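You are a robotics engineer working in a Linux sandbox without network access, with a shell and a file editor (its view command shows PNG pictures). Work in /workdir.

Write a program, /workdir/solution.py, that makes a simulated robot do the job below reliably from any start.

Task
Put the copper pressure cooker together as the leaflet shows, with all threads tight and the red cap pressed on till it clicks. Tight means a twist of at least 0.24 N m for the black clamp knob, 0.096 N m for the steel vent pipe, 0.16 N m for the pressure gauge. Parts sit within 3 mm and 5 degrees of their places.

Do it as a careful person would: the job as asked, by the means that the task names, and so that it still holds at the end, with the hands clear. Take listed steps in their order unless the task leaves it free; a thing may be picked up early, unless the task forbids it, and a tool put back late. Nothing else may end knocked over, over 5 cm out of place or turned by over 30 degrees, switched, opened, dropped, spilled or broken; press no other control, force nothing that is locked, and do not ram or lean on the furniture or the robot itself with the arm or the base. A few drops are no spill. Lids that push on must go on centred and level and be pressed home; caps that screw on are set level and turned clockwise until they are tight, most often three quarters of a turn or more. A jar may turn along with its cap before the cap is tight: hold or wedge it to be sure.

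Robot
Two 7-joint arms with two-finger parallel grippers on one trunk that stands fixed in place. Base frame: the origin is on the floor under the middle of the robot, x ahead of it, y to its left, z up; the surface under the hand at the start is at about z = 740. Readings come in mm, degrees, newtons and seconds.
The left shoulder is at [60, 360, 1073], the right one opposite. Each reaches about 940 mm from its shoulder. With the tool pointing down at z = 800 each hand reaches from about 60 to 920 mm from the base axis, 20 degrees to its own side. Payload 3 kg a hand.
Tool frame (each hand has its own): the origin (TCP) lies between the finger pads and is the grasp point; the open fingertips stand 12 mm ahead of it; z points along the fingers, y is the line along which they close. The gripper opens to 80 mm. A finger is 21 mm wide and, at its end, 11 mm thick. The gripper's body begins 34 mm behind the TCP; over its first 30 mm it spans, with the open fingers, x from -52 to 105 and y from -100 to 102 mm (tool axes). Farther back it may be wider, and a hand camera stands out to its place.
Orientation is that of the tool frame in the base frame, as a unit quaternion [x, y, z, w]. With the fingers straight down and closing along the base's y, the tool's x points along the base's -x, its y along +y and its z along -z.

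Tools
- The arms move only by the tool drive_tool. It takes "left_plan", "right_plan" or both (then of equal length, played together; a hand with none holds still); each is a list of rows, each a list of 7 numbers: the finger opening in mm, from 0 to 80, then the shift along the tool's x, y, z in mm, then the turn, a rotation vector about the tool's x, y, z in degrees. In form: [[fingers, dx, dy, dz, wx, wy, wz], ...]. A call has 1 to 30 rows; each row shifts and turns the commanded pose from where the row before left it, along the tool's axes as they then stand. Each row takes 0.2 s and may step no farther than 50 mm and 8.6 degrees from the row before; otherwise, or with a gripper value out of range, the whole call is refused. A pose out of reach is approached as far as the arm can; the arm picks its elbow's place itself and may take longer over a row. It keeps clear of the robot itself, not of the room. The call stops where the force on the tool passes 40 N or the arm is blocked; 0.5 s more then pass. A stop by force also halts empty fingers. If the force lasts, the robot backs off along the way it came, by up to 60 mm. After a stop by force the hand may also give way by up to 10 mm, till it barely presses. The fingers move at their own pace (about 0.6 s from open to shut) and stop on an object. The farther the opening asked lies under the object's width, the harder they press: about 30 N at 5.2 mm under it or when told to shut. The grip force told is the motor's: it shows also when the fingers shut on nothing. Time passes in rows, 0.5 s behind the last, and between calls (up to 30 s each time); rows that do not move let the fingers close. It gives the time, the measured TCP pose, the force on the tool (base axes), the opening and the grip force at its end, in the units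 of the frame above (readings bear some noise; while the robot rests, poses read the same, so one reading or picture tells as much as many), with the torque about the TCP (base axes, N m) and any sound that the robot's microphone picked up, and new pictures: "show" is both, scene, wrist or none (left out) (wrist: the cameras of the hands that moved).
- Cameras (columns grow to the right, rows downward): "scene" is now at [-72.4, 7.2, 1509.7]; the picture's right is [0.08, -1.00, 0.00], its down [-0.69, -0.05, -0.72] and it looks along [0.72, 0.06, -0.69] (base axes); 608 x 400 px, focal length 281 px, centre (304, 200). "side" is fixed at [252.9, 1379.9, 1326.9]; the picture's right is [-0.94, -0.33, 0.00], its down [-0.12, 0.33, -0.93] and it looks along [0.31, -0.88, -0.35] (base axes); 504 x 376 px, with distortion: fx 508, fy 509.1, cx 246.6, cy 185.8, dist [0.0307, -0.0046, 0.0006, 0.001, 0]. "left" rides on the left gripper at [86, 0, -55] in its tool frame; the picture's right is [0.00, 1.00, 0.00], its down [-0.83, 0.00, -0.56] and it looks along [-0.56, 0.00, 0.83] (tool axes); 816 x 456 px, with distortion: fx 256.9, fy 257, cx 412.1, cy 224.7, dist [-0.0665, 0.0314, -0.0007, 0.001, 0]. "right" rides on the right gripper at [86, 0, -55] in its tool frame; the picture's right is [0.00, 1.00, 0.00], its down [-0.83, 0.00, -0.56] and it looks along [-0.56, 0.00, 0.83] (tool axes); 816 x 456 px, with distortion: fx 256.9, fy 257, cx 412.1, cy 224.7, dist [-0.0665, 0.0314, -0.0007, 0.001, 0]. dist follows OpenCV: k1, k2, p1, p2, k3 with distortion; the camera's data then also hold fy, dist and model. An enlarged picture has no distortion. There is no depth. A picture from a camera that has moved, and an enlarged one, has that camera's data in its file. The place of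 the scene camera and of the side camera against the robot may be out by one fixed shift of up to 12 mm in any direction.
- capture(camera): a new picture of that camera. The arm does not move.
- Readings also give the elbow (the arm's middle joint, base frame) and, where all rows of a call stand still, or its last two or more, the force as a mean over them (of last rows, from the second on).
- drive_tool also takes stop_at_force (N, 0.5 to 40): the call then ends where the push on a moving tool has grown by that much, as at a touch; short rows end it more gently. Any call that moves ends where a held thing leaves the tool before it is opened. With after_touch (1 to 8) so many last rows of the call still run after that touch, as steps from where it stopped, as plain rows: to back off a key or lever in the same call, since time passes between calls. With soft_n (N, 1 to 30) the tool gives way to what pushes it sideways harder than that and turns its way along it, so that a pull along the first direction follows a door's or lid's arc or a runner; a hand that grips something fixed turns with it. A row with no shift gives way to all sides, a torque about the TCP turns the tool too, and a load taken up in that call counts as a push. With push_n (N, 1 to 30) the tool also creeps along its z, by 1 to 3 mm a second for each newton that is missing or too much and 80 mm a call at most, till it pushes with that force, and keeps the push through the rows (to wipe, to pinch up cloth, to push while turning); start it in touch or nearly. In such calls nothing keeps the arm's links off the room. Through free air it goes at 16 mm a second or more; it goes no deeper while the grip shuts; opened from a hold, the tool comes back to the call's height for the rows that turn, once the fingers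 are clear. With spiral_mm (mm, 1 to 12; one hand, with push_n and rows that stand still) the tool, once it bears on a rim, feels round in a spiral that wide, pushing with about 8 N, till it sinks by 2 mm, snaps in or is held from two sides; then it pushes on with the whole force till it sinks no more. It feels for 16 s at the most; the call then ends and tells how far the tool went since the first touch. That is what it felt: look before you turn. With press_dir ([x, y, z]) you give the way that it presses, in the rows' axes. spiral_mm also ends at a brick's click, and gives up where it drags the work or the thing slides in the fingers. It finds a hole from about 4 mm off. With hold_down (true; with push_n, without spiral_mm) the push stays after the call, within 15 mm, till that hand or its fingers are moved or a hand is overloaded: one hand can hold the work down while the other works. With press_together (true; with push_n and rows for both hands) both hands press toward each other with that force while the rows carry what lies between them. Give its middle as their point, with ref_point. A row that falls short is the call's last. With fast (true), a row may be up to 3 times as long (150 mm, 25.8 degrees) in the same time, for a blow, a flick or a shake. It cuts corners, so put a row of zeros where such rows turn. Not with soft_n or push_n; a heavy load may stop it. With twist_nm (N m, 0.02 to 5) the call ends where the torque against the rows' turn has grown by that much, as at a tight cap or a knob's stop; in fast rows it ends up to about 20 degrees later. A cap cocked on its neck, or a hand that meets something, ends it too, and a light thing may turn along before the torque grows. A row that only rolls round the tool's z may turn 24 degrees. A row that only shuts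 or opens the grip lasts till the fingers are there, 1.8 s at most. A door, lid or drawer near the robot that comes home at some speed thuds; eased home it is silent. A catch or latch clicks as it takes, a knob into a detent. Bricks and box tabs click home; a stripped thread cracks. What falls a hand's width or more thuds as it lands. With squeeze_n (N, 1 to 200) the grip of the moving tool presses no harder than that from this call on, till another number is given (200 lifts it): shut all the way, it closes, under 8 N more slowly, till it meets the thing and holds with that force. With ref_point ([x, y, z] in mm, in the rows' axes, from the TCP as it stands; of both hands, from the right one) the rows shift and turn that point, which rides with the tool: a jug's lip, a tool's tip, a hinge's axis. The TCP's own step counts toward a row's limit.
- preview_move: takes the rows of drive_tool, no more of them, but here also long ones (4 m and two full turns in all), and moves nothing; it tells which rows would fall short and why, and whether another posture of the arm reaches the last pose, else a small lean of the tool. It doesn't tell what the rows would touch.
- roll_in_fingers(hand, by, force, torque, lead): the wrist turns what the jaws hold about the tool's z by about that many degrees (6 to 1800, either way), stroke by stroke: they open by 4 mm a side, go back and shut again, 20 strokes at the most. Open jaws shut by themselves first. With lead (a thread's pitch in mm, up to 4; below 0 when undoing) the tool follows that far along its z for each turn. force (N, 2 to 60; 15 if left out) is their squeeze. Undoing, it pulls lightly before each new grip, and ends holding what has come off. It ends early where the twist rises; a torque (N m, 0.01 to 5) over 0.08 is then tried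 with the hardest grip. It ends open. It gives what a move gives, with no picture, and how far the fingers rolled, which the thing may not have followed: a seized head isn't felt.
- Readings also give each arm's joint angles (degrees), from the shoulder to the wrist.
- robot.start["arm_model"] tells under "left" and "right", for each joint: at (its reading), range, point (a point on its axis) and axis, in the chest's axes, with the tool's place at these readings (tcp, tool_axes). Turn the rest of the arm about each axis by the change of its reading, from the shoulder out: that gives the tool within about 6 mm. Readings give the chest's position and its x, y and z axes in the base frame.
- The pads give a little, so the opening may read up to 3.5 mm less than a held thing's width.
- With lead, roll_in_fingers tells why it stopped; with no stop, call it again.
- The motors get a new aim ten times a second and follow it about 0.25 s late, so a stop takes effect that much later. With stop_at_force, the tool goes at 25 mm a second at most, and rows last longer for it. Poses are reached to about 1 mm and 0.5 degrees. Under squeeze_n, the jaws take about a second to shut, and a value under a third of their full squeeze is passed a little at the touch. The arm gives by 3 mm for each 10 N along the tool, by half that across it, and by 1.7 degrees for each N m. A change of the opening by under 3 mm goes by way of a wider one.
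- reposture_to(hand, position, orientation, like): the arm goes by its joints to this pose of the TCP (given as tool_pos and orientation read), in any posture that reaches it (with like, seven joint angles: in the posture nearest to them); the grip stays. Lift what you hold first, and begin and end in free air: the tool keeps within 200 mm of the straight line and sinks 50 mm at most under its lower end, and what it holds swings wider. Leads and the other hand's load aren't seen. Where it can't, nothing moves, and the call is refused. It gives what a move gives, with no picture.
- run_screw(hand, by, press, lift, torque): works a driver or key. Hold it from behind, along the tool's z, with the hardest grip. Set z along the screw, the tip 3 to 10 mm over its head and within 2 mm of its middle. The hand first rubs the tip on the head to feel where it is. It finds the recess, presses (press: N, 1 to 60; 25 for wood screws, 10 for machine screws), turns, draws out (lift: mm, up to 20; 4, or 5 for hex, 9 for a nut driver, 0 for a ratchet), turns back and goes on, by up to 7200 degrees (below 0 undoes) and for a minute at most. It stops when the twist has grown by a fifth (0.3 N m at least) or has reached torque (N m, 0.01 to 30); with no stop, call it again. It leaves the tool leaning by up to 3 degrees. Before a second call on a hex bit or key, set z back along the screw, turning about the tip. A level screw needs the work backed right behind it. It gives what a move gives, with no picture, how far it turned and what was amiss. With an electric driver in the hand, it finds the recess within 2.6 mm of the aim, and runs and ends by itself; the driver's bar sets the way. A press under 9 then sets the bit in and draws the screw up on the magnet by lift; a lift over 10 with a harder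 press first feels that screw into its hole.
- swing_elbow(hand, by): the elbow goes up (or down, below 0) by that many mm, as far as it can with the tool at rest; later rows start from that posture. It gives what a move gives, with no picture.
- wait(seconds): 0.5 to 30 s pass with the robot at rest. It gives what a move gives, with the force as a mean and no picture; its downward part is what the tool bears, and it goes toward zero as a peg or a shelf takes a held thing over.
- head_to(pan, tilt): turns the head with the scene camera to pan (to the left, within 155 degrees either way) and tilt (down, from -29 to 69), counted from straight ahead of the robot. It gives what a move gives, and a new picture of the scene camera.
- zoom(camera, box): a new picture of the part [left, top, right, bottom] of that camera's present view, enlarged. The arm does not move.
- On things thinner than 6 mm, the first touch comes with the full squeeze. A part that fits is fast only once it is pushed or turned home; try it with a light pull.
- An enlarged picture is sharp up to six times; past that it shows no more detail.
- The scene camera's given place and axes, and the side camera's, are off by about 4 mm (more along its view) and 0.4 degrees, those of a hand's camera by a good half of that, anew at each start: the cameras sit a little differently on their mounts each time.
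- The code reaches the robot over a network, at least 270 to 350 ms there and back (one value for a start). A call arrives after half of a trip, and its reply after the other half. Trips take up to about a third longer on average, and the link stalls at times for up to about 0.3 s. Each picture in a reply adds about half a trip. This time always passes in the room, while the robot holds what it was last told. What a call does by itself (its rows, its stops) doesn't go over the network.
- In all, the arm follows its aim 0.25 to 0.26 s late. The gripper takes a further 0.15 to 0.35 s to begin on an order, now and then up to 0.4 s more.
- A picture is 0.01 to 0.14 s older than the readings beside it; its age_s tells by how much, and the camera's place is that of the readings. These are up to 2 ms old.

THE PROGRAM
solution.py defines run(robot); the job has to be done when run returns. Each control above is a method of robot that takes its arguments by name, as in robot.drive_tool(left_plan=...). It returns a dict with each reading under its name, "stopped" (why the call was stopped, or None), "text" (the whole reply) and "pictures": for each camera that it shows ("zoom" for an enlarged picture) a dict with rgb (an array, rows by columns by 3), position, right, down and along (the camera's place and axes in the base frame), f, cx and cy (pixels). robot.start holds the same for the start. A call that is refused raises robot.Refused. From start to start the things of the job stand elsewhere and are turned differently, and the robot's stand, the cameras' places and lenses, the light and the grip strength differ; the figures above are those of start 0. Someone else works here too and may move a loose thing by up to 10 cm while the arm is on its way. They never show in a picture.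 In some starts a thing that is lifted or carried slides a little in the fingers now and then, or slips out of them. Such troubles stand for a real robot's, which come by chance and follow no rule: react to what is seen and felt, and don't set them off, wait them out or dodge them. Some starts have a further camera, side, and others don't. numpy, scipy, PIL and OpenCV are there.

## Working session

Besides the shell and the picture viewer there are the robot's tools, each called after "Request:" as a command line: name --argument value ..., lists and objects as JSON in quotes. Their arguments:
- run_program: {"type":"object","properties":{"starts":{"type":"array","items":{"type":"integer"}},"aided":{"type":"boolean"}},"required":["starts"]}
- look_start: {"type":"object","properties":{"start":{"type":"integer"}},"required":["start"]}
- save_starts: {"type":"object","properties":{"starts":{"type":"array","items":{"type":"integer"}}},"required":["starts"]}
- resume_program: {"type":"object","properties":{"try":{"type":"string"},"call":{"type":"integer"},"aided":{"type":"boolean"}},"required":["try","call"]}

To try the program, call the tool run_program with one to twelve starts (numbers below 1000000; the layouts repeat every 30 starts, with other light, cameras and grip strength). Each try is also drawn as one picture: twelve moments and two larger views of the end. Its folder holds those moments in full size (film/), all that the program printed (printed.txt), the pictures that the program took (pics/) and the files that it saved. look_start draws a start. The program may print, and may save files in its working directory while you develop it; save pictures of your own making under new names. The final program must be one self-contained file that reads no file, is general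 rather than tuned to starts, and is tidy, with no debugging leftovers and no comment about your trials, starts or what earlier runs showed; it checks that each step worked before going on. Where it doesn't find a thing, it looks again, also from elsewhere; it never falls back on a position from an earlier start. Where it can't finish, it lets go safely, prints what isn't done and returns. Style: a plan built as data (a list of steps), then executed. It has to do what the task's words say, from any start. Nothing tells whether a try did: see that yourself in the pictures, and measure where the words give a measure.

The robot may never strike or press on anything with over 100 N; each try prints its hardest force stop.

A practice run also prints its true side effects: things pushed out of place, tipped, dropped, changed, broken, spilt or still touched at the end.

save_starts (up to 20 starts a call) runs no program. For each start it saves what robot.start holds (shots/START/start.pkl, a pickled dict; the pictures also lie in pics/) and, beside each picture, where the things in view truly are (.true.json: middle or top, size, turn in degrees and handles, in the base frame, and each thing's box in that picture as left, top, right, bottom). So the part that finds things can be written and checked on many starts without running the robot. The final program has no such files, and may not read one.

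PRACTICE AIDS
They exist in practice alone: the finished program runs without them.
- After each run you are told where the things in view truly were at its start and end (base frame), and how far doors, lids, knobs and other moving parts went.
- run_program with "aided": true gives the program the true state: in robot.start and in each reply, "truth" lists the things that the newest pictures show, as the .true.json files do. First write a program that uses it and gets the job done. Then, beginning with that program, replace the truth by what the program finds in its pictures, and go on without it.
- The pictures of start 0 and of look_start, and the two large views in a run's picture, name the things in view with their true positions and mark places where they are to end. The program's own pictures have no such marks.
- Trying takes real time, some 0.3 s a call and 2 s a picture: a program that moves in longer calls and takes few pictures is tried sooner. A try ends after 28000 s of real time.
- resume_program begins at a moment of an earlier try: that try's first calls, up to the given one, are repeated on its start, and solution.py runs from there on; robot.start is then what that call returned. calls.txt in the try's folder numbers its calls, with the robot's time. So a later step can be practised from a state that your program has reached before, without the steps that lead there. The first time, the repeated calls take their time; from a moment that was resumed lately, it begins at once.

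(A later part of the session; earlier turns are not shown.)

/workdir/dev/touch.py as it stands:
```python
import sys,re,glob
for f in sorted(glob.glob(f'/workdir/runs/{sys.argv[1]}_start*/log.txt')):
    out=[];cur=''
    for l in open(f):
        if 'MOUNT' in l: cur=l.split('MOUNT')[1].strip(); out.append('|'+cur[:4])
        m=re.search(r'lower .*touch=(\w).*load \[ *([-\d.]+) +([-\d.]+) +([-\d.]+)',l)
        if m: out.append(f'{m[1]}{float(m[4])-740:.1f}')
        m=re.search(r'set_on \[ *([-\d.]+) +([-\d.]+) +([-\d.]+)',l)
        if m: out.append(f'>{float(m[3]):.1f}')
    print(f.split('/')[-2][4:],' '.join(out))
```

Request:
run_program --starts '[8,9,10,11,12,13,14,15,16,37]' --aided true

```text
start 8: the program ran to its end; ended at 1750 s after 817 calls; force stops 0; side effects: none; picture: runs/029_start8/film.png
truly, at the start (base frame, mm): copper cooker pot middle [740.0, 146.0, 800.0], turned -90.0 degrees; cross trivet middle [876.0, 359.0, 748.0], turned -55.0 degrees; steel steamer insert middle [885.0, -24.0, 771.0], turned -90.0 degrees; blue sealing ring middle [657.0, 463.0, 745.0], turned -98.0 degrees; steel cooker lid middle [701.0, -175.0, 764.0], turned -26.0 degrees; brass valve weight middle [641.0, 302.0, 753.0], turned 57.0 degrees; black clamp knob middle [700.0, 377.0, 751.0], turned -128.0 degrees; black clamp knob middle [557.0, 342.0, 749.0], turned 6.0 degrees; steel vent pipe middle [666.0, 488.0, 756.0], turned 131.0 degrees; red safety cap middle [593.0, 71.0, 756.0], turned -90.0 degrees; pressure gauge middle [593.0, 21.0, 771.0], turned -90.0 degrees
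truly, at the end (base frame, mm): copper cooker pot middle [739.0, 144.0, 800.0], turned -94.0 degrees; cross trivet middle [740.0, 144.0, 753.0], turned -4.0 degrees; steel steamer insert middle [739.0, 142.0, 792.0], turned -63.0 degrees; blue sealing ring middle [739.0, 144.0, 835.0], turned -132.0 degrees; steel cooker lid middle [740.0, 145.0, 858.0], turned -94.0 degrees; brass valve weight middle [713.0, 189.0, 884.0], turned 23.0 degrees; black clamp knob middle [747.0, 253.0, 854.0], turned 61.0 degrees; black clamp knob middle [731.0, 34.0, 854.0], turned -6.0 degrees; steel vent pipe middle [713.0, 190.0, 870.0], turned 153.0 degrees; red safety cap middle [707.0, 103.0, 862.0], turned 145.0 degrees; pressure gauge middle [793.0, 141.0, 877.0], turned -34.0 degrees

start 9: the program ran to its end; ended at 1681 s after 778 calls; force stops 0; side effects: none; picture: runs/029_start9/film.png
truly, at the start (base frame, mm): copper cooker pot middle [740.0, 146.0, 800.0], turned -90.0 degrees; cross trivet middle [896.0, 372.0, 748.0], turned -45.0 degrees; steel steamer insert middle [880.0, -84.0, 771.0], turned -122.0 degrees; blue sealing ring middle [689.0, 441.0, 745.0], turned -102.0 degrees; steel cooker lid middle [663.0, -231.0, 764.0], turned -128.0 degrees; brass valve weight middle [593.0, 121.0, 761.0], turned -90.0 degrees; black clamp knob middle [707.0, 439.0, 749.0], turned 118.0 degrees; black clamp knob middle [830.0, 457.0, 749.0], turned -19.0 degrees; steel vent pipe middle [594.0, 295.0, 764.0], turned 46.0 degrees; red safety cap middle [581.0, 252.0, 756.0], turned -105.0 degrees; pressure gauge middle [593.0, 21.0, 771.0], turned -90.0 degrees
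truly, at the end (base frame, mm): copper cooker pot middle [740.0, 144.0, 800.0], turned -94.0 degrees; cross trivet middle [740.0, 145.0, 753.0], turned 176.0 degrees; steel steamer insert middle [740.0, 143.0, 792.0], turned -80.0 degrees; blue sealing ring middle [741.0, 144.0, 835.0], turned -135.0 degrees; steel cooker lid middle [741.0, 144.0, 858.0], turned -93.0 degrees; brass valve weight middle [713.0, 188.0, 884.0], turned -138.0 degrees; black clamp knob middle [747.0, 254.0, 854.0], turned -50.0 degrees; black clamp knob middle [733.0, 34.0, 854.0], turned -101.0 degrees; steel vent pipe middle [713.0, 189.0, 870.0], turned 103.0 degrees; red safety cap middle [708.0, 102.0, 862.0], turned 162.0 degrees; pressure gauge middle [794.0, 141.0, 877.0], turned -27.0 degrees

start 10: the program ran to its end; ended at 1642 s after 775 calls; force stops 0; side effects: none; picture: runs/029_start10/film.png
truly, at the start (base frame, mm): copper cooker pot middle [740.0, 146.0, 800.0], turned -90.0 degrees; cross trivet middle [848.0, 341.0, 748.0], turned -45.0 degrees; steel steamer insert middle [885.0, -32.0, 771.0], turned -113.0 degrees; blue sealing ring middle [723.0, 457.0, 745.0], turned -87.0 degrees; steel cooker lid middle [717.0, -168.0, 764.0], turned -19.0 degrees; brass valve weight middle [670.0, 440.0, 753.0], turned 76.0 degrees; black clamp knob middle [630.0, 369.0, 749.0], turned -146.0 degrees; black clamp knob middle [558.0, 334.0, 749.0], turned 24.0 degrees; steel vent pipe middle [657.0, 317.0, 756.0], turned -124.0 degrees; red safety cap middle [593.0, 71.0, 756.0], turned -90.0 degrees; pressure gauge middle [593.0, 21.0, 771.0], turned -90.0 degrees
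truly, at the end (base frame, mm): copper cooker pot middle [738.0, 145.0, 800.0], turned -92.0 degrees; cross trivet middle [737.0, 145.0, 753.0], turned -3.0 degrees; steel steamer insert middle [737.0, 145.0, 792.0], turned -85.0 degrees; blue sealing ring middle [738.0, 145.0, 835.0], turned -118.0 degrees; steel cooker lid middle [738.0, 144.0, 858.0], turned -93.0 degrees; brass valve weight middle [710.0, 189.0, 884.0], turned 58.0 degrees; black clamp knob middle [743.0, 254.0, 854.0], turned 49.0 degrees; black clamp knob middle [733.0, 35.0, 854.0], turned 11.0 degrees; steel vent pipe middle [709.0, 189.0, 870.0], turned -77.0 degrees; red safety cap middle [705.0, 102.0, 863.0], turned 147.0 degrees; pressure gauge middle [791.0, 142.0, 877.0], turned -25.0 degrees

start 11: the program ran to its end; ended at 1646 s after 789 calls; force stops 0; side effects: none; picture: runs/029_start11/film.png
truly, at the start (base frame, mm): copper cooker pot middle [740.0, 75.0, 800.0], turned -90.0 degrees; cross trivet middle [880.0, 302.0, 748.0], turned -32.0 degrees; steel steamer insert middle [871.0, -112.0, 771.0], turned -101.0 degrees; blue sealing ring middle [703.0, 347.0, 745.0], turned -83.0 degrees; steel cooker lid middle [667.0, -288.0, 764.0], turned 126.0 degrees; brass valve weight middle [575.0, 268.0, 753.0], turned 171.0 degrees; black clamp knob middle [718.0, 358.0, 749.0], turned 104.0 degrees; black clamp knob middle [598.0, 375.0, 749.0], turned -23.0 degrees; steel vent pipe middle [695.0, 304.0, 756.0], turned 5.0 degrees; red safety cap middle [566.0, -149.0, 748.0], turned -144.0 degrees; pressure gauge middle [541.0, -12.0, 763.0], turned -47.0 degrees
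truly, at the end (base frame, mm): copper cooker pot middle [739.0, 75.0, 800.0], turned -91.0 degrees; cross trivet middle [740.0, 74.0, 753.0], turned -92.0 degrees; steel steamer insert middle [740.0, 77.0, 792.0], turned -87.0 degrees; blue sealing ring middle [740.0, 75.0, 835.0], turned -114.0 degrees; steel cooker lid middle [740.0, 74.0, 858.0], turned -91.0 degrees; brass valve weight middle [712.0, 118.0, 884.0], turned 170.0 degrees; black clamp knob middle [742.0, 185.0, 854.0], turned -76.0 degrees; black clamp knob middle [737.0, -35.0, 854.0], turned -56.0 degrees; steel vent pipe middle [711.0, 118.0, 870.0], turned 51.0 degrees; red safety cap middle [709.0, 32.0, 862.0], turned -129.0 degrees; pressure gauge middle [793.0, 73.0, 877.0], turned 72.0 degrees

start 12: the program ran to its end; ended at 1742 s after 812 calls; force stops 0; side effects: none; picture: runs/029_start12/film.png
truly, at the start (base frame, mm): copper cooker pot middle [740.0, 146.0, 800.0], turned -90.0 degrees; cross trivet middle [837.0, 393.0, 748.0], turned -64.0 degrees; steel steamer insert middle [885.0, -24.0, 771.0], turned -90.0 degrees; blue sealing ring middle [696.0, 421.0, 745.0], turned -78.0 degrees; steel cooker lid middle [706.0, -168.0, 764.0], turned -36.0 degrees; brass valve weight middle [593.0, 121.0, 761.0], turned -90.0 degrees; black clamp knob middle [592.0, 478.0, 749.0], turned 20.0 degrees; black clamp knob middle [575.0, 389.0, 749.0], turned -108.0 degrees; steel vent pipe middle [673.0, 403.0, 756.0], turned 166.0 degrees; red safety cap middle [545.0, 67.0, 748.0], turned -132.0 degrees; pressure gauge middle [593.0, 21.0, 771.0], turned -90.0 degrees
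truly, at the end (base frame, mm): copper cooker pot middle [740.0, 146.0, 800.0], turned -91.0 degrees; cross trivet middle [739.0, 147.0, 753.0], turned -90.0 degrees; steel steamer insert middle [739.0, 144.0, 792.0], turned -61.0 degrees; blue sealing ring middle [740.0, 146.0, 835.0], turned -95.0 degrees; steel cooker lid middle [740.0, 147.0, 858.0], turned -91.0 degrees; brass valve weight middle [710.0, 190.0, 884.0], turned -136.0 degrees; black clamp knob middle [738.0, 36.0, 854.0], turned 0.0 degrees; black clamp knob middle [742.0, 256.0, 854.0], turned 174.0 degrees; steel vent pipe middle [710.0, 191.0, 870.0], turned -158.0 degrees; red safety cap middle [708.0, 104.0, 862.0], turned 167.0 degrees; pressure gauge middle [793.0, 146.0, 877.0], turned -27.0 degrees

start 13: the program ran to its end; ended at 1849 s after 869 calls; force stops 0; side effects: none; picture: runs/029_start13/film.png
truly, at the start (base frame, mm): copper cooker pot middle [740.0, 4.0, 800.0], turned -90.0 degrees; cross trivet middle [852.0, 244.0, 748.0], turned -29.0 degrees; steel steamer insert middle [885.0, -166.0, 771.0], turned -90.0 degrees; blue sealing ring middle [679.0, 287.0, 745.0], turned -76.0 degrees; steel cooker lid middle [698.0, -294.0, 764.0], turned -16.0 degrees; brass valve weight middle [690.0, 239.0, 753.0], turned 72.0 degrees; black clamp knob middle [614.0, 292.0, 751.0], turned 120.0 degrees; black clamp knob middle [678.0, 268.0, 749.0], turned 31.0 degrees; steel vent pipe middle [569.0, 208.0, 756.0], turned 155.0 degrees; red safety cap middle [555.0, -72.0, 748.0], turned 67.0 degrees; pressure gauge middle [593.0, -121.0, 771.0], turned -90.0 degrees
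truly, at the end (base frame, mm): copper cooker pot middle [741.0, 3.0, 800.0], turned -92.0 degrees; cross trivet middle [740.0, 4.0, 753.0], turned -92.0 degrees; steel steamer insert middle [742.0, 4.0, 792.0], turned -61.0 degrees; blue sealing ring middle [740.0, 3.0, 835.0], turned -93.0 degrees; steel cooker lid middle [740.0, 3.0, 858.0], turned -91.0 degrees; brass valve weight middle [712.0, 47.0, 884.0], turned 55.0 degrees; black clamp knob middle [737.0, -107.0, 854.0], turned 86.0 degrees; black clamp knob middle [744.0, 113.0, 854.0], turned 171.0 degrees; steel vent pipe middle [711.0, 48.0, 870.0], turned -149.0 degrees; red safety cap middle [709.0, -39.0, 862.0], turned 157.0 degrees; pressure gauge middle [793.0, 2.0, 877.0], turned -55.0 degrees

start 14: the program ran to its end; ended at 1877 s after 885 calls; force stops 0; side effects: none; picture: runs/029_start14/film.png
truly, at the start (base frame, mm): copper cooker pot middle [776.0, 40.0, 800.0], turned -90.0 degrees; cross trivet middle [871.0, 245.0, 748.0], turned -45.0 degrees; steel steamer insert middle [940.0, -166.0, 771.0], turned -90.0 degrees; blue sealing ring middle [718.0, 354.0, 745.0], turned -101.0 degrees; steel cooker lid middle [726.0, -330.0, 764.0], turned 114.0 degrees; brass valve weight middle [629.0, 15.0, 761.0], turned -90.0 degrees; black clamp knob middle [733.0, 355.0, 749.0], turned 117.0 degrees; black clamp knob middle [614.0, 206.0, 749.0], turned 44.0 degrees; steel vent pipe middle [572.0, 115.0, 756.0], turned 30.0 degrees; red safety cap middle [629.0, -35.0, 756.0], turned -90.0 degrees; pressure gauge middle [629.0, -85.0, 771.0], turned -90.0 degrees
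truly, at the end (base frame, mm): copper cooker pot middle [775.0, 41.0, 800.0], turned -92.0 degrees; cross trivet middle [775.0, 40.0, 753.0], turned -92.0 degrees; steel steamer insert middle [776.0, 42.0, 792.0], turned -61.0 degrees; blue sealing ring middle [774.0, 41.0, 835.0], turned -131.0 degrees; steel cooker lid middle [774.0, 41.0, 858.0], turned -92.0 degrees; brass valve weight middle [746.0, 84.0, 884.0], turned -152.0 degrees; black clamp knob middle [771.0, -69.0, 854.0], turned 73.0 degrees; black clamp knob middle [778.0, 151.0, 854.0], turned -20.0 degrees; steel vent pipe middle [745.0, 85.0, 870.0], turned 109.0 degrees; red safety cap middle [743.0, -2.0, 862.0], turned -63.0 degrees; pressure gauge middle [827.0, 39.0, 877.0], turned 14.0 degrees

start 15: the program ran to its end; ended at 1701 s after 815 calls; force stops 0; side effects: none; picture: runs/029_start15/film.png
truly, at the start (base frame, mm): copper cooker pot middle [740.0, 146.0, 800.0], turned -90.0 degrees; cross trivet middle [835.0, 351.0, 748.0], turned -45.0 degrees; steel steamer insert middle [869.0, -39.0, 771.0], turned -106.0 degrees; blue sealing ring middle [714.0, 473.0, 745.0], turned -64.0 degrees; steel cooker lid middle [681.0, -239.0, 764.0], turned -72.0 degrees; brass valve weight middle [593.0, 172.0, 761.0], turned -78.0 degrees; black clamp knob middle [560.0, 411.0, 749.0], turned 164.0 degrees; black clamp knob middle [545.0, 255.0, 749.0], turned -164.0 degrees; steel vent pipe middle [619.0, 338.0, 756.0], turned -66.0 degrees; red safety cap middle [536.0, 86.0, 748.0], turned 79.0 degrees; pressure gauge middle [543.0, -21.0, 763.0], turned 128.0 degrees
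truly, at the end (base frame, mm): copper cooker pot middle [739.0, 145.0, 800.0], turned -92.0 degrees; cross trivet middle [739.0, 146.0, 753.0], turned -2.0 degrees; steel steamer insert middle [739.0, 147.0, 792.0], turned -78.0 degrees; blue sealing ring middle [739.0, 145.0, 835.0], turned -96.0 degrees; steel cooker lid middle [739.0, 146.0, 858.0], turned -92.0 degrees; brass valve weight middle [710.0, 190.0, 884.0], turned -109.0 degrees; black clamp knob middle [735.0, 35.0, 854.0], turned 114.0 degrees; black clamp knob middle [743.0, 255.0, 854.0], turned 58.0 degrees; steel vent pipe middle [710.0, 191.0, 870.0], turned -21.0 degrees; red safety cap middle [707.0, 104.0, 862.0], turned 76.0 degrees; pressure gauge middle [792.0, 145.0, 877.0], turned -172.0 degrees
mount lid: the lid is 3.4 mm and 0.5 degrees off its place.

start 16: the program ran to its end; ended at 1888 s after 886 calls; force stops 0; side effects: none; picture: runs/029_start16/film.png
truly, at the start (base frame, mm): copper cooker pot middle [776.0, -31.0, 800.0], turned -90.0 degrees; cross trivet middle [888.0, 183.0, 748.0], turned -47.0 degrees; steel steamer insert middle [921.0, -201.0, 771.0], turned -90.0 degrees; blue sealing ring middle [720.0, 280.0, 745.0], turned -80.0 degrees; steel cooker lid middle [725.0, -310.0, 764.0], turned -18.0 degrees; brass valve weight middle [702.0, 223.0, 753.0], turned 156.0 degrees; black clamp knob middle [648.0, 135.0, 749.0], turned -34.0 degrees; black clamp knob middle [623.0, 240.0, 749.0], turned -82.0 degrees; steel vent pipe middle [749.0, 283.0, 756.0], turned -85.0 degrees; red safety cap middle [629.0, -106.0, 756.0], turned -90.0 degrees; pressure gauge middle [629.0, -156.0, 771.0], turned -90.0 degrees
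truly, at the end (base frame, mm): copper cooker pot middle [777.0, -32.0, 800.0], turned -94.0 degrees; cross trivet middle [777.0, -30.0, 753.0], turned -94.0 degrees; steel steamer insert middle [778.0, -32.0, 792.0], turned -64.0 degrees; blue sealing ring middle [777.0, -32.0, 835.0], turned -114.0 degrees; steel cooker lid middle [777.0, -32.0, 858.0], turned -94.0 degrees; brass valve weight middle [750.0, 13.0, 884.0], turned 138.0 degrees; black clamp knob middle [785.0, 78.0, 854.0], turned -151.0 degrees; black clamp knob middle [769.0, -142.0, 854.0], turned -79.0 degrees; steel vent pipe middle [750.0, 13.0, 870.0], turned -43.0 degrees; red safety cap middle [744.0, -73.0, 862.0], turned -65.0 degrees; pressure gauge middle [830.0, -36.0, 877.0], turned -57.0 degrees

start 37: the program ran to its end; ended at 1916 s after 880 calls; force stops 0; side effects: none; picture: runs/029_start37/film.png
truly, at the start (base frame, mm): copper cooker pot middle [776.0, -31.0, 800.0], turned -90.0 degrees; cross trivet middle [912.0, 189.0, 748.0], turned -45.0 degrees; steel steamer insert middle [920.0, -229.0, 771.0], turned -84.0 degrees; blue sealing ring middle [725.0, 262.0, 745.0], turned -94.0 degrees; steel cooker lid middle [734.0, -355.0, 764.0], turned -38.0 degrees; brass valve weight middle [681.0, 244.0, 753.0], turned -141.0 degrees; black clamp knob middle [629.0, 94.0, 757.0], turned -90.0 degrees; black clamp knob middle [744.0, 274.0, 749.0], turned -171.0 degrees; steel vent pipe middle [584.0, 150.0, 756.0], turned -122.0 degrees; red safety cap middle [629.0, -106.0, 756.0], turned -90.0 degrees; pressure gauge middle [607.0, -159.0, 771.0], turned -137.0 degrees
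truly, at the end (base frame, mm): copper cooker pot middle [781.0, -32.0, 800.0], turned -94.0 degrees; cross trivet middle [781.0, -31.0, 753.0], turned -94.0 degrees; steel steamer insert middle [782.0, -31.0, 792.0], turned -58.0 degrees; blue sealing ring middle [781.0, -32.0, 835.0], turned -38.0 degrees; steel cooker lid middle [781.0, -31.0, 858.0], turned -94.0 degrees; brass valve weight middle [754.0, 14.0, 884.0], turned -160.0 degrees; black clamp knob middle [789.0, 78.0, 854.0], turned 132.0 degrees; black clamp knob middle [773.0, -141.0, 854.0], turned 161.0 degrees; steel vent pipe middle [754.0, 15.0, 870.0], turned -73.0 degrees; red safety cap middle [748.0, -72.0, 862.0], turned -64.0 degrees; pressure gauge middle [834.0, -34.0, 877.0], turned -123.0 degrees
mount ring: the ring does not come up.
```

```bash
cd /workdir; python3 dev/touch.py 029 | cut -c1-260; grep -c STIR runs/029_start*/log.txt | sed 's/.*start//;s/.log.txt//' | tr '\n' ' '; echo; for p in trivet insert; do for f in runs/029_start*/log.txt; do echo -n "${f:14:2} "; awk "/MOUNT $p/,/INSPECTED $p/" $f | grep -E "set_on|INSPECTED" | sed 's/^\[[^]]*\]//; s/F \[[^]]*\]//; s/TRUE //g; s/\.0,/,/g; s/  */ /g' | tr '\n' '|' | cut -c1-330; echo; done; done
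```

```text
start10 |triv T42.0 >41.9 |inse F29.5 >29.4 |ring F91.3 >91.5 |lid T98.2 T94.2 >94.1 |firs T120.5 T113.4 >114.0 |seco T113.5 >113.9 |vent T117.2 >23.1 |cap T120.8 >21.6 |gaug T118.9 >24.3 |weig T131.7 >37.9
start11 |triv T45.2 T44.6 T44.3 T43.4 >43.4 |inse T20.9 >20.8 |ring F92.5 >91.7 |lid T94.2 >93.8 |firs T120.7 >113.1 |seco T115.7 >112.9 |vent T116.7 >22.4 |cap T115.8 >20.8 |gaug T119.1 >24.6 |weig T131.3 >37.6
start12 |triv F39.8 >41.1 |inse F30.1 >28.9 |ring F91.0 >91.6 |lid T94.3 >93.5 |firs T113.6 >112.0 |seco T113.7 >112.9 |vent T117.0 >22.7 |cap T120.8 >20.5 |gaug T118.9 >24.6 |weig T131.6 >37.8
start13 |triv T45.3 T44.7 T44.6 T43.4 >43.2 |inse T20.9 >20.9 |ring T1.2 F92.0 >91.7 |lid T94.3 >93.3 |firs T0.7 T120.1 >113.6 |seco T119.5 >113.4 |vent T116.7 >22.6 |cap T115.5 >20.3 |gaug T118.8 >24.6 |weig T136.8 T131.5 >37.6
start14 |triv T45.7 T44.3 T44.0 T43.2 >43.2 |inse T0.1 T21.2 >21.2 |ring F91.0 >91.9 |lid T93.9 >93.3 |firs T119.5 >113.1 |seco T119.9 >114.7 |vent T117.1 >22.7 |cap T115.7 >20.1 |gaug T118.8 >24.7 |weig T131.8 >37.9
start15 |triv F42.6 >41.1 |inse T20.8 >20.8 |ring F92.2 >91.6 |lid T94.2 >92.7 |lid |firs T113.5 >112.8 |seco T119.5 >112.7 |vent T116.8 >22.4 |cap T115.7 >20.8 |gaug T118.7 >24.2 |weig T131.6 >37.8
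start16 |triv T47.5 >47.4 |inse F29.3 >29.3 |ring F91.6 >91.6 |lid T94.2 >93.9 |firs T119.3 >113.7 |seco T119.9 >113.8 |vent T116.6 >22.7 |cap T115.9 >21.0 |gaug T118.7 >24.3 |weig T131.3 >37.5
start37 |triv F51.3 >51.3 |inse T21.1 >21.0 |ring |ring F91.8 >92.8 |lid T95.1 >94.2 |firs T119.6 >113.2 |seco T119.1 >113.2 |vent T116.7 >22.7 |cap T115.9 >20.1 |gaug T119.0 >24.7 |weig T131.4 >37.8
start8 |triv F45.8 >44.6 |inse F29.1 >29.2 |ring T1.1 F91.6 >91.9 |lid T94.3 >94.6 |firs T120.3 >113.2 |seco T113.4 >113.6 |vent T116.5 >22.4 |cap T121.7 >21.1 |gaug T119.0 >24.7 |weig T138.8 T131.7 >38.0
start9 |triv F46.8 >46.7 |inse T20.8 >20.8 |ring F91.0 >91.1 |lid T94.2 >94.3 |firs T120.4 >113.3 |seco T119.6 >113.6 |vent T116.7 >22.3 |cap T120.7 >20.8 |gaug T118.9 >24.5 |weig T131.7 >37.7
10:2 11:3 12:0 13:4 14:3 15:0 16:0 37:0 8:1 9:0 
10  set_on [ 0.6 -0.5 41.9] T0.3 y90.2 trivet [740, 146, 791.0] y0.0 T2 err[-0.2 -0.7 -1.2] pot [740, 146, 800.0] y-90.0 T0 err[ 0.3 -0.2 0.1]| INSPECTED trivet [-0.7 -0.4 0.6] [ 0.4 -0.4 -0.1] trivet [740, 146, 753.0] y0.0 T0 err[-0.3 -0.2 -0.8] pot [740, 146, 800.0] y-90.0 T0 err[ 0.3 -0.1 -0.8]|

11  set_on [ 0.8 0.2 43.4] T0.8 y0.3 trivet [740, 75, 792.0] y-90.0 T1 err[ 0.6 -0.6 -0.8] pot [740, 76, 800.0] y-90.0 T0 err[ 0.4 -0.7 0. ]| INSPECTED trivet [ 0. -1. 0.6] [ 0.1 -0.5 0.3] trivet [740, 75, 753.0] y-90.0 T0 err[ 0.3 -0.2 -0.4] pot [740, 76, 800.0] y-90.0 T0 err[ 0.1 -0.3 -0.5]|

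12  set_on [-0.2 -0.4 41.1] T0.2 y90.1 trivet [740, 146, 788.0] y-90.0 T1 err[-0.3 -0.1 0.7] pot [740, 146, 800.0] y-90.0 T0 err[ 0.2 -0.2 -0.2]| INSPECTED trivet [-1.3 0.2 0.8] [ 0.5 -0.1 -0.4] trivet [739, 146, 753.0] y-90.0 T0 err[-0.1 0.1 -0.1] pot [740, 146, 800.0] y-90.0 T0 err[ 0.2 -0.3 -0.4]|

13  set_on [ 0.1 -1. 43.2] T1.0 y-0.0 trivet [740, 5, 791.0] y-90.0 T1 err[-0.6 -0.9 0.2] pot [740, 4, 800.0] y-90.0 T0 err[0.3 0.2 0.1]| INSPECTED trivet [-1.1 -0.1 0.6] [ 0. -0. -0.3] trivet [739, 5, 753.0] y-90.0 T0 err[ 0.3 -0.4 0. ] pot [740, 4, 800.0] y-90.0 T0 err[ 0.2 0.6 -0.1]|

14  set_on [ 0.5 0.1 43.2] T1.3 y0.1 trivet [776, 40, 791.0] y-90.0 T2 err[-0.1 -0.7 -0. ] pot [775, 40, 800.0] y-90.0 T0 err[ 0.6 -0.2 0. ]| INSPECTED trivet [ 0.9 -0.6 0.8] [-0.4 0.4 0.4] trivet [775, 40, 753.0] y-90.0 T0 err[ 0.5 -0.7 -0.1] pot [775, 40, 800.0] y-90.0 T0 err[-0.1 -0. -0.4]|

15  set_on [-0.3 -0.2 41.1] T0.1 y90.2 trivet [740, 146, 789.0] y0.0 T0 err[ 0. 0.2 -0.1] pot [740, 146, 800.0] y-90.0 T0 err[ 0.3 -0.2 -0. ]| INSPECTED trivet [0.2 0.8 1.1] [ 0.1 -0. -0.3] trivet [740, 146, 753.0] y0.0 T0 err[ 0.3 0.5 -0. ] pot [740, 146, 800.0] y-90.0 T0 err[ 0.1 -0.5 -0.6]|

16  set_on [-0.6 0.7 47.4] T0.2 y90.0 trivet [776, -30, 796.0] y-90.0 T0 err[ 0.4 -0.6 -0.7] pot [776, -31, 800.0] y-90.0 T0 err[-0.4 -0.2 0.1]| INSPECTED trivet [0.3 2.4 0.2] [-0.2 0.1 0.1] trivet [776, -29, 753.0] y-90.0 T0 err[-0.6 0.1 -0.4] pot [776, -31, 800.0] y-90.0 T0 err[-0.7 -0.2 -0.1]|

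37  set_on [ 0.4 0.4 51.3] T0.2 y90.1 trivet [776, -31, 799.0] y-90.0 T0 err[ 0.1 -0.2 0. ] pot [776, -31, 800.0] y-90.0 T0 err[-0.4 0.2 -0. ]| INSPECTED trivet [0.9 1. 0.3] [-0.2 0.4 -0. ] trivet [776, -30, 753.0] y-90.0 T0 err[-0.3 -0.2 -1.1] pot [776, -31, 800.0] y-90.0 T0 err[-0.9 -0.1 -0.9]|

8/  set_on [-0.3 0.1 44.6] T0.2 y-179.8 trivet [740, 147, 793.0] y0.0 T1 err[ 0.4 -0.7 -0.5] pot [740, 146, 800.0] y-90.0 T0 err[ 0.3 -0. 0.1]| INSPECTED trivet [ 0.4 -0.1 0.7] [0.6 0.1 0.4] trivet [741, 146, 753.0] y0.0 T0 err[-0.4 0.3 -0.1] pot [740, 146, 800.0] y-90.0 T0 err[ 0.3 0.2 -0.3]|

9/  set_on [ 0.1 0.1 46.7] T0.5 y-90.0 trivet [740, 147, 795.0] y-180.0 T1 err[ 0.6 -1.1 -0.6] pot [740, 146, 800.0] y-90.0 T0 err[ 0.4 -0.1 -0. ]| INSPECTED trivet [-0.1 0.9 0.9] [ 0.3 -0.1 0.1] trivet [740, 147, 753.0] y180.0 T0 err[0.2 0. 0. ] pot [740, 146, 800.0] y-90.0 T0 err[ 0.3 -0.1 -0.3]|

10  set_on [-0.1 0.4 29.4] T0.2 y119.9 insert [740, 146, 801.0] y-83.0 T0 err[ 0.2 -0.5 -0.9] pot [740, 146, 800.0] y-90.0 T0 err[-0.2 -0.6 0.1]| INSPECTED insert [-0.1 0.4 -0. ] [ 0.1 0.1 -0. ] insert [740, 146, 792.0] y-83.0 T0 err[ 0. -0. -0.] pot [740, 146, 800.0] y-90.0 T0 err[ 0.1 -0.4 0.1]|

11  set_on [-2.1 0.4 20.8] T0.1 y105.3 | INSPECTED insert [0.4 2.2 0.1] [-0.3 -0.1 -0. ] insert [740, 78, 792.0] y-86.0 T0 err[-0. -0.4 0.2] pot [740, 76, 800.0] y-90.0 T0 err[-0.5 -0.6 0.2]|

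12  set_on [ 0.2 -0.5 28.9] T0.2 y119.9 insert [740, 145, 800.0] y-60.0 T0 err[-0.6 0.4 -0.4] pot [740, 146, 800.0] y-90.0 T0 err[-0.2 -0.5 0. ]| INSPECTED insert [-0.7 -2.2 0. ] [-0.2 0.1 -0. ] insert [740, 143, 792.0] y-60.0 T0 err[-0.4 0.3 0. ] pot [740, 146, 800.0] y-90.0 T0 err[ 0.3 -0.4 0. ]|

13  set_on [-0.6 0.6 20.9] T0.2 y121.1 | INSPECTED insert [0.7 0.6 0.5] [-0.3 -0.1 -0. ] insert [741, 5, 792.0] y-59.0 T0 err[0.3 0.2 0.9] pot [740, 4, 800.0] y-90.0 T0 err[0.6 0.6 0.4]|

14  set_on [-1.1 1.1 21.2] T0.1 y120.5 | INSPECTED insert [1.1 1.3 0.1] [0.4 0.1 0. ] insert [776, 41, 792.0] y-59.0 T0 err[-0. 0.5 0.1] pot [775, 40, 800.0] y-90.0 T0 err[-0.1 0.2 0.1]|

15  set_on [-1.9 1.2 20.8] T0.2 y119.9 | INSPECTED insert [0. 1.6 0.1] [ 0.5 -0.2 0. ] insert [740, 147, 792.0] y-76.0 T0 err[0.5 0.7 0.2] pot [740, 146, 800.0] y-90.0 T0 err[ 0.4 -0. 0.2]|

16  set_on [ 0.2 0.1 29.3] T0.2 y119.5 insert [775, -31, 800.0] y-60.0 T0 err[ 0.3 -0.4 -0. ] pot [776, -31, 800.0] y-90.0 T0 err[-0.7 -0.1 -0. ]| INSPECTED insert [ 1.4 0.1 -0. ] [ 0.6 -0.2 -0. ] insert [777, -31, 792.0] y-60.0 T0 err[-0. 0.4 -0.1] pot [776, -31, 800.0] y-90.0 T0 err[-0.4 0.2 -0. ]|

37  set_on [-0.9 2.1 21. ] T0.2 y120.2 | INSPECTED insert [1.6 0.1 0. ] [-0.5 -0.4 -0. ] insert [777, -30, 792.0] y-54.0 T0 err[ 0.1 -0.8 -0.3] pot [776, -31, 800.0] y-90.0 T0 err[-0.5 0.1 -0.2]|

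8/  set_on [ 0.5 0.3 29.2] T0.1 y120.2 insert [740, 145, 800.0] y-60.0 T0 err[ 0.2 0.1 -0.1] pot [740, 146, 800.0] y-90.0 T0 err[-0.1 -0.5 -0. ]| INSPECTED insert [ 0. -1.2 0.1] [ 0.1 0.3 -0. ] insert [740, 145, 792.0] y-60.0 T0 err[ 0.2 -0.2 0.1] pot [740, 146, 800.0] y-90.0 T0 err[ 0.2 -0. 0.1]|

9/  set_on [ 1.1 0.2 20.8] T0.1 y135.2 | INSPECTED insert [-0.3 -1.1 0.2] [0. 0.3 0. ] insert [740, 144, 792.0] y-77.0 T0 err[-0.3 0.7 0.3] pot [740, 146, 800.0] y-90.0 T0 err[-0. -0.3 0.1]|
```

```bash
cd /workdir && grep -B12 -A6 "TROUBLE" runs/029_start37/log.txt | cut -c1-200; grep -B14 -A16 "TROUBLE" runs/029_start15/log.txt | cut -c1-200
```

```text
[303s c101 cpu154]   hold insert  d[ 3.1 -0.   6.4] r[ 0.   0.1 -0. ] s0.64 w18.5
[323s c109 cpu154]   lower 82.6 touch=True F[0.1 0.4 0.4] load [777.2 -30.5 761.1] T0.2 y29.9
[323s c109 cpu154]   set_on [-0.9  2.1 21. ] T0.2 y120.2 F [0.1 0.4 0.4]  
[337s c117 cpu155]   track pot [775.8 -31.1 739.8] T0.4 y-90.1 d[ 0.4  0.5 -0.4] r[-0.3 -0.3  0.2] s0.60
[337s c117 cpu156]   track insert [777.  -30.8 761.1] T0.4 y30.1 d[ 1.2  0.2 -0.4] r[ 0.3  0.1 -0. ] s0.57
[337s c117 cpu156]   INSPECTED insert [1.6 0.1 0. ] [-0.5 -0.4 -0. ]  TRUE insert [777.0, -30.0, 792.0] y-54.0 T0 err[ 0.1 -0.8 -0.3]  TRUE pot [776.0, -31.0, 800.0] y-90.0 T0 err[-0.5  0.1 -0.2]
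[337s c117 cpu156] MOUNT ring
[337s c117 cpu158]   move ring l0/0d2(3) w9 at [775.3 -30.7 829.6]
[351s c120 cpu158]   track ring [725.2 262.4 740.2] T0.3 y-0.0 d[-0.2 -0.   0.4] r[-0.  -0.3 -0. ] s0.77
[355s c122 cpu159]   track ring [725.3 262.4 740. ] T0.4 y-0.0 d[ 0.   0.  -0.2] r[-0.  -0.4 -0. ] s0.83
[362s c125 cpu159]   lower 12.0 touch=False F[ 0.2  0.1 -0.3] [684.  191.4 755.9]
[367s c128 cpu159]    ! drive_tool ['stopped in row 7 (left hand): the held thing left the tool; the commanded pose is now the measured one']
[367s c128 cpu159]   TROUBLE the ring does not come up
[367s c128 cpu159] RECOVER 
[400s c147 cpu159]   large pot [775.2 -31.8 738.9] T0.3 y-90.1
[400s c147 cpu161]   large ring [726.3 261.7 739.4] T0.1 y-0.0
[400s c147 cpu161]   large lid [ 732.5 -354.6  740.1] T0.1 y-38.1
[400s c147 cpu162]   large board [627.6 -31.6 739.6] T0.1 y-90.1
[400s c147 cpu162]   large leaflet [1038.3  -24.9  740.1] T0.0 y1.9
[410s c163 cpu164]   INSPECTED ring [ 0.2 -0.  -0.8] [-0.2 -0.3 -0. ]  TRUE ring [741.0, 146.0, 835.0] y-94.0 T0 err[-0.4 -0.  -0. ]  TRUE pot [740.0, 146.0, 800.0] y-90.0 T0 err[ 0.5 -0.   1.1]
[410s c163 cpu164] MOUNT lid
[421s c169 cpu165]   track pot [740.7 144.6 741.5] T0.5 y-89.6 d[-0.2 -0.9  0.4] r[-0.5 -0.1  0.1] s0.68
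[421s c169 cpu169]   move lid r25/25(4) w31.4 at [740.5 145.5 835.5]
[437s c172 cpu170]   track lid [ 680.8 -238.9  740.1] T0.3 y-71.9 d[-0.4 -0.4  0.1] r[0.3 0.1 0.2] s0.82
[442s c174 cpu170]   track lid [ 680.8 -238.7  739.9] T0.3 y-71.9 d[ 0.1  0.  -0.1] r[ 0.3  0.  -0. ] s0.72
[449s c177 cpu170]   lower 12.0 touch=False F[0.2 0.1 0.3] [ 680.9 -242.1  785. ]
[454s c181 cpu171]   hold lid  d[-0.1 -0.4 -0.3] r[-0.2  0.3 -0.2] s0.63 w31.7
[460s c183 cpu171]   hold lid  d[ 0.  -0.1 -0.1] r[-0.1 -0.1  0.2] s0.63 w31.7
[463s c185 cpu172]   hold lid  d[0.  0.  0.1] r[ 0.1  0.1 -0.1] s0.61 w31.7
[479s c192 cpu172]   lower 29.3 touch=True F[-1.2 -1.5 -2.5] load [740.7 146.9 834.2] T0.3 y-89.8
[479s c192 cpu172]   set_on [-1.5  0.2 92.7] T0.3 y-0.2 F [-1.2 -1.5 -2.5]  
[497s c201 cpu173]   track pot [740.  144.2 741.6] T0.0 y-89.7 d[-0.7 -0.4  0.1] r[-0.   0.  -0.1] s0.46
[497s c201 cpu174]   track lid [740.6 147.2 834.5] T0.3 y-89.5 d[ 0.7  2.1 -1. ] r[ 0.3 -0.1  0.2] s0.68
[497s c201 cpu174]   TROUBLE the lid is 3.4 mm and 0.5 degrees off its place
[497s c201 cpu174] RECOVER 
[506s c204 cpu174]    ! swing_elbow ['left hand out of reach, approached as far as the arm can: row 1']
[526s c214 cpu175]    ! swing_elbow ['right hand out of reach, approached as far as the arm can: row 1']
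[538s c222 cpu175]   large pot [740.  145.9 741.3] T0.1 y-90.3
[538s c222 cpu176]   large lid [741.  147.5 833.9] T0.2 y-89.8
[538s c222 cpu176]   large board [593.8 146.7 739.8] T0.2 y-89.7
[538s c222 cpu176]   large leaflet [1011.9  152.8  740.1] T0.1 y1.8
[538s c222 cpu181] MOUNT lid
[558s c229 cpu182]   track pot [740.8 145.1 740.8] T0.2 y-89.6 d[ 0.8 -0.6 -0.5] r[-0.2 -0.   0.7] s0.65
[558s c229 cpu184]   track lid [740.7 147.2 833.9] T0.2 y-89.6 d[-1.   0.3 -0. ] r[ 0.3  0.1 -0.5] s0.75
[558s c229 cpu184]   INSPECTED lid [-0.1  1.7 -0.9] [-0.3  0.1 -0.1]  TRUE lid [740.0, 147.0, 858.0] y-90.0 T0 err[0.7 0.1 0.3]  TRUE pot [740.0, 146.0, 800.0] y-90.0 T0 err[ 0.8 -0.8  0.8]
[558s c229 cpu184] MOUNT first knob
[558s c229 cpu185]   move first knob l0/0s165(1) w35.8 at [740.1 255.4 853.9]
[564s c230 cpu185]    ! swing_elbow ['left hand out of reach, approached as far as the arm can: row 1']
[568s c232 cpu185]   track first knob [545.  255.5 740.8] T0.4 y16.0 d[-0.6 -0.4  0.4] r[ 0.2 -0.4 -0.5] s0.77
[573s c234 cpu186]   track first knob [544.7 255.5 741.3] T0.9 y16.5 d[-0.3 -0.1  0.5] r[0.9 0.  0.6] s0.72
```

```bash
cd /workdir && ls && wc -l src/*.py
```

```text
__pycache__
dev
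pics
runs
shots
solution.py
src
start0
v
  137 src/a_geometry.py
  202 src/b_solids.py
  187 src/c_vision.py
  227 src/d_arm.py
   95 src/e_camera.py
  197 src/f_parts.py
  148 src/g_cell.py
   90 src/h_plan_view.py
  209 src/i_scout.py
  126 src/j_planner.py
  296 src/k_fitter.py
   60 src/l_plan.py
 1974 total
```

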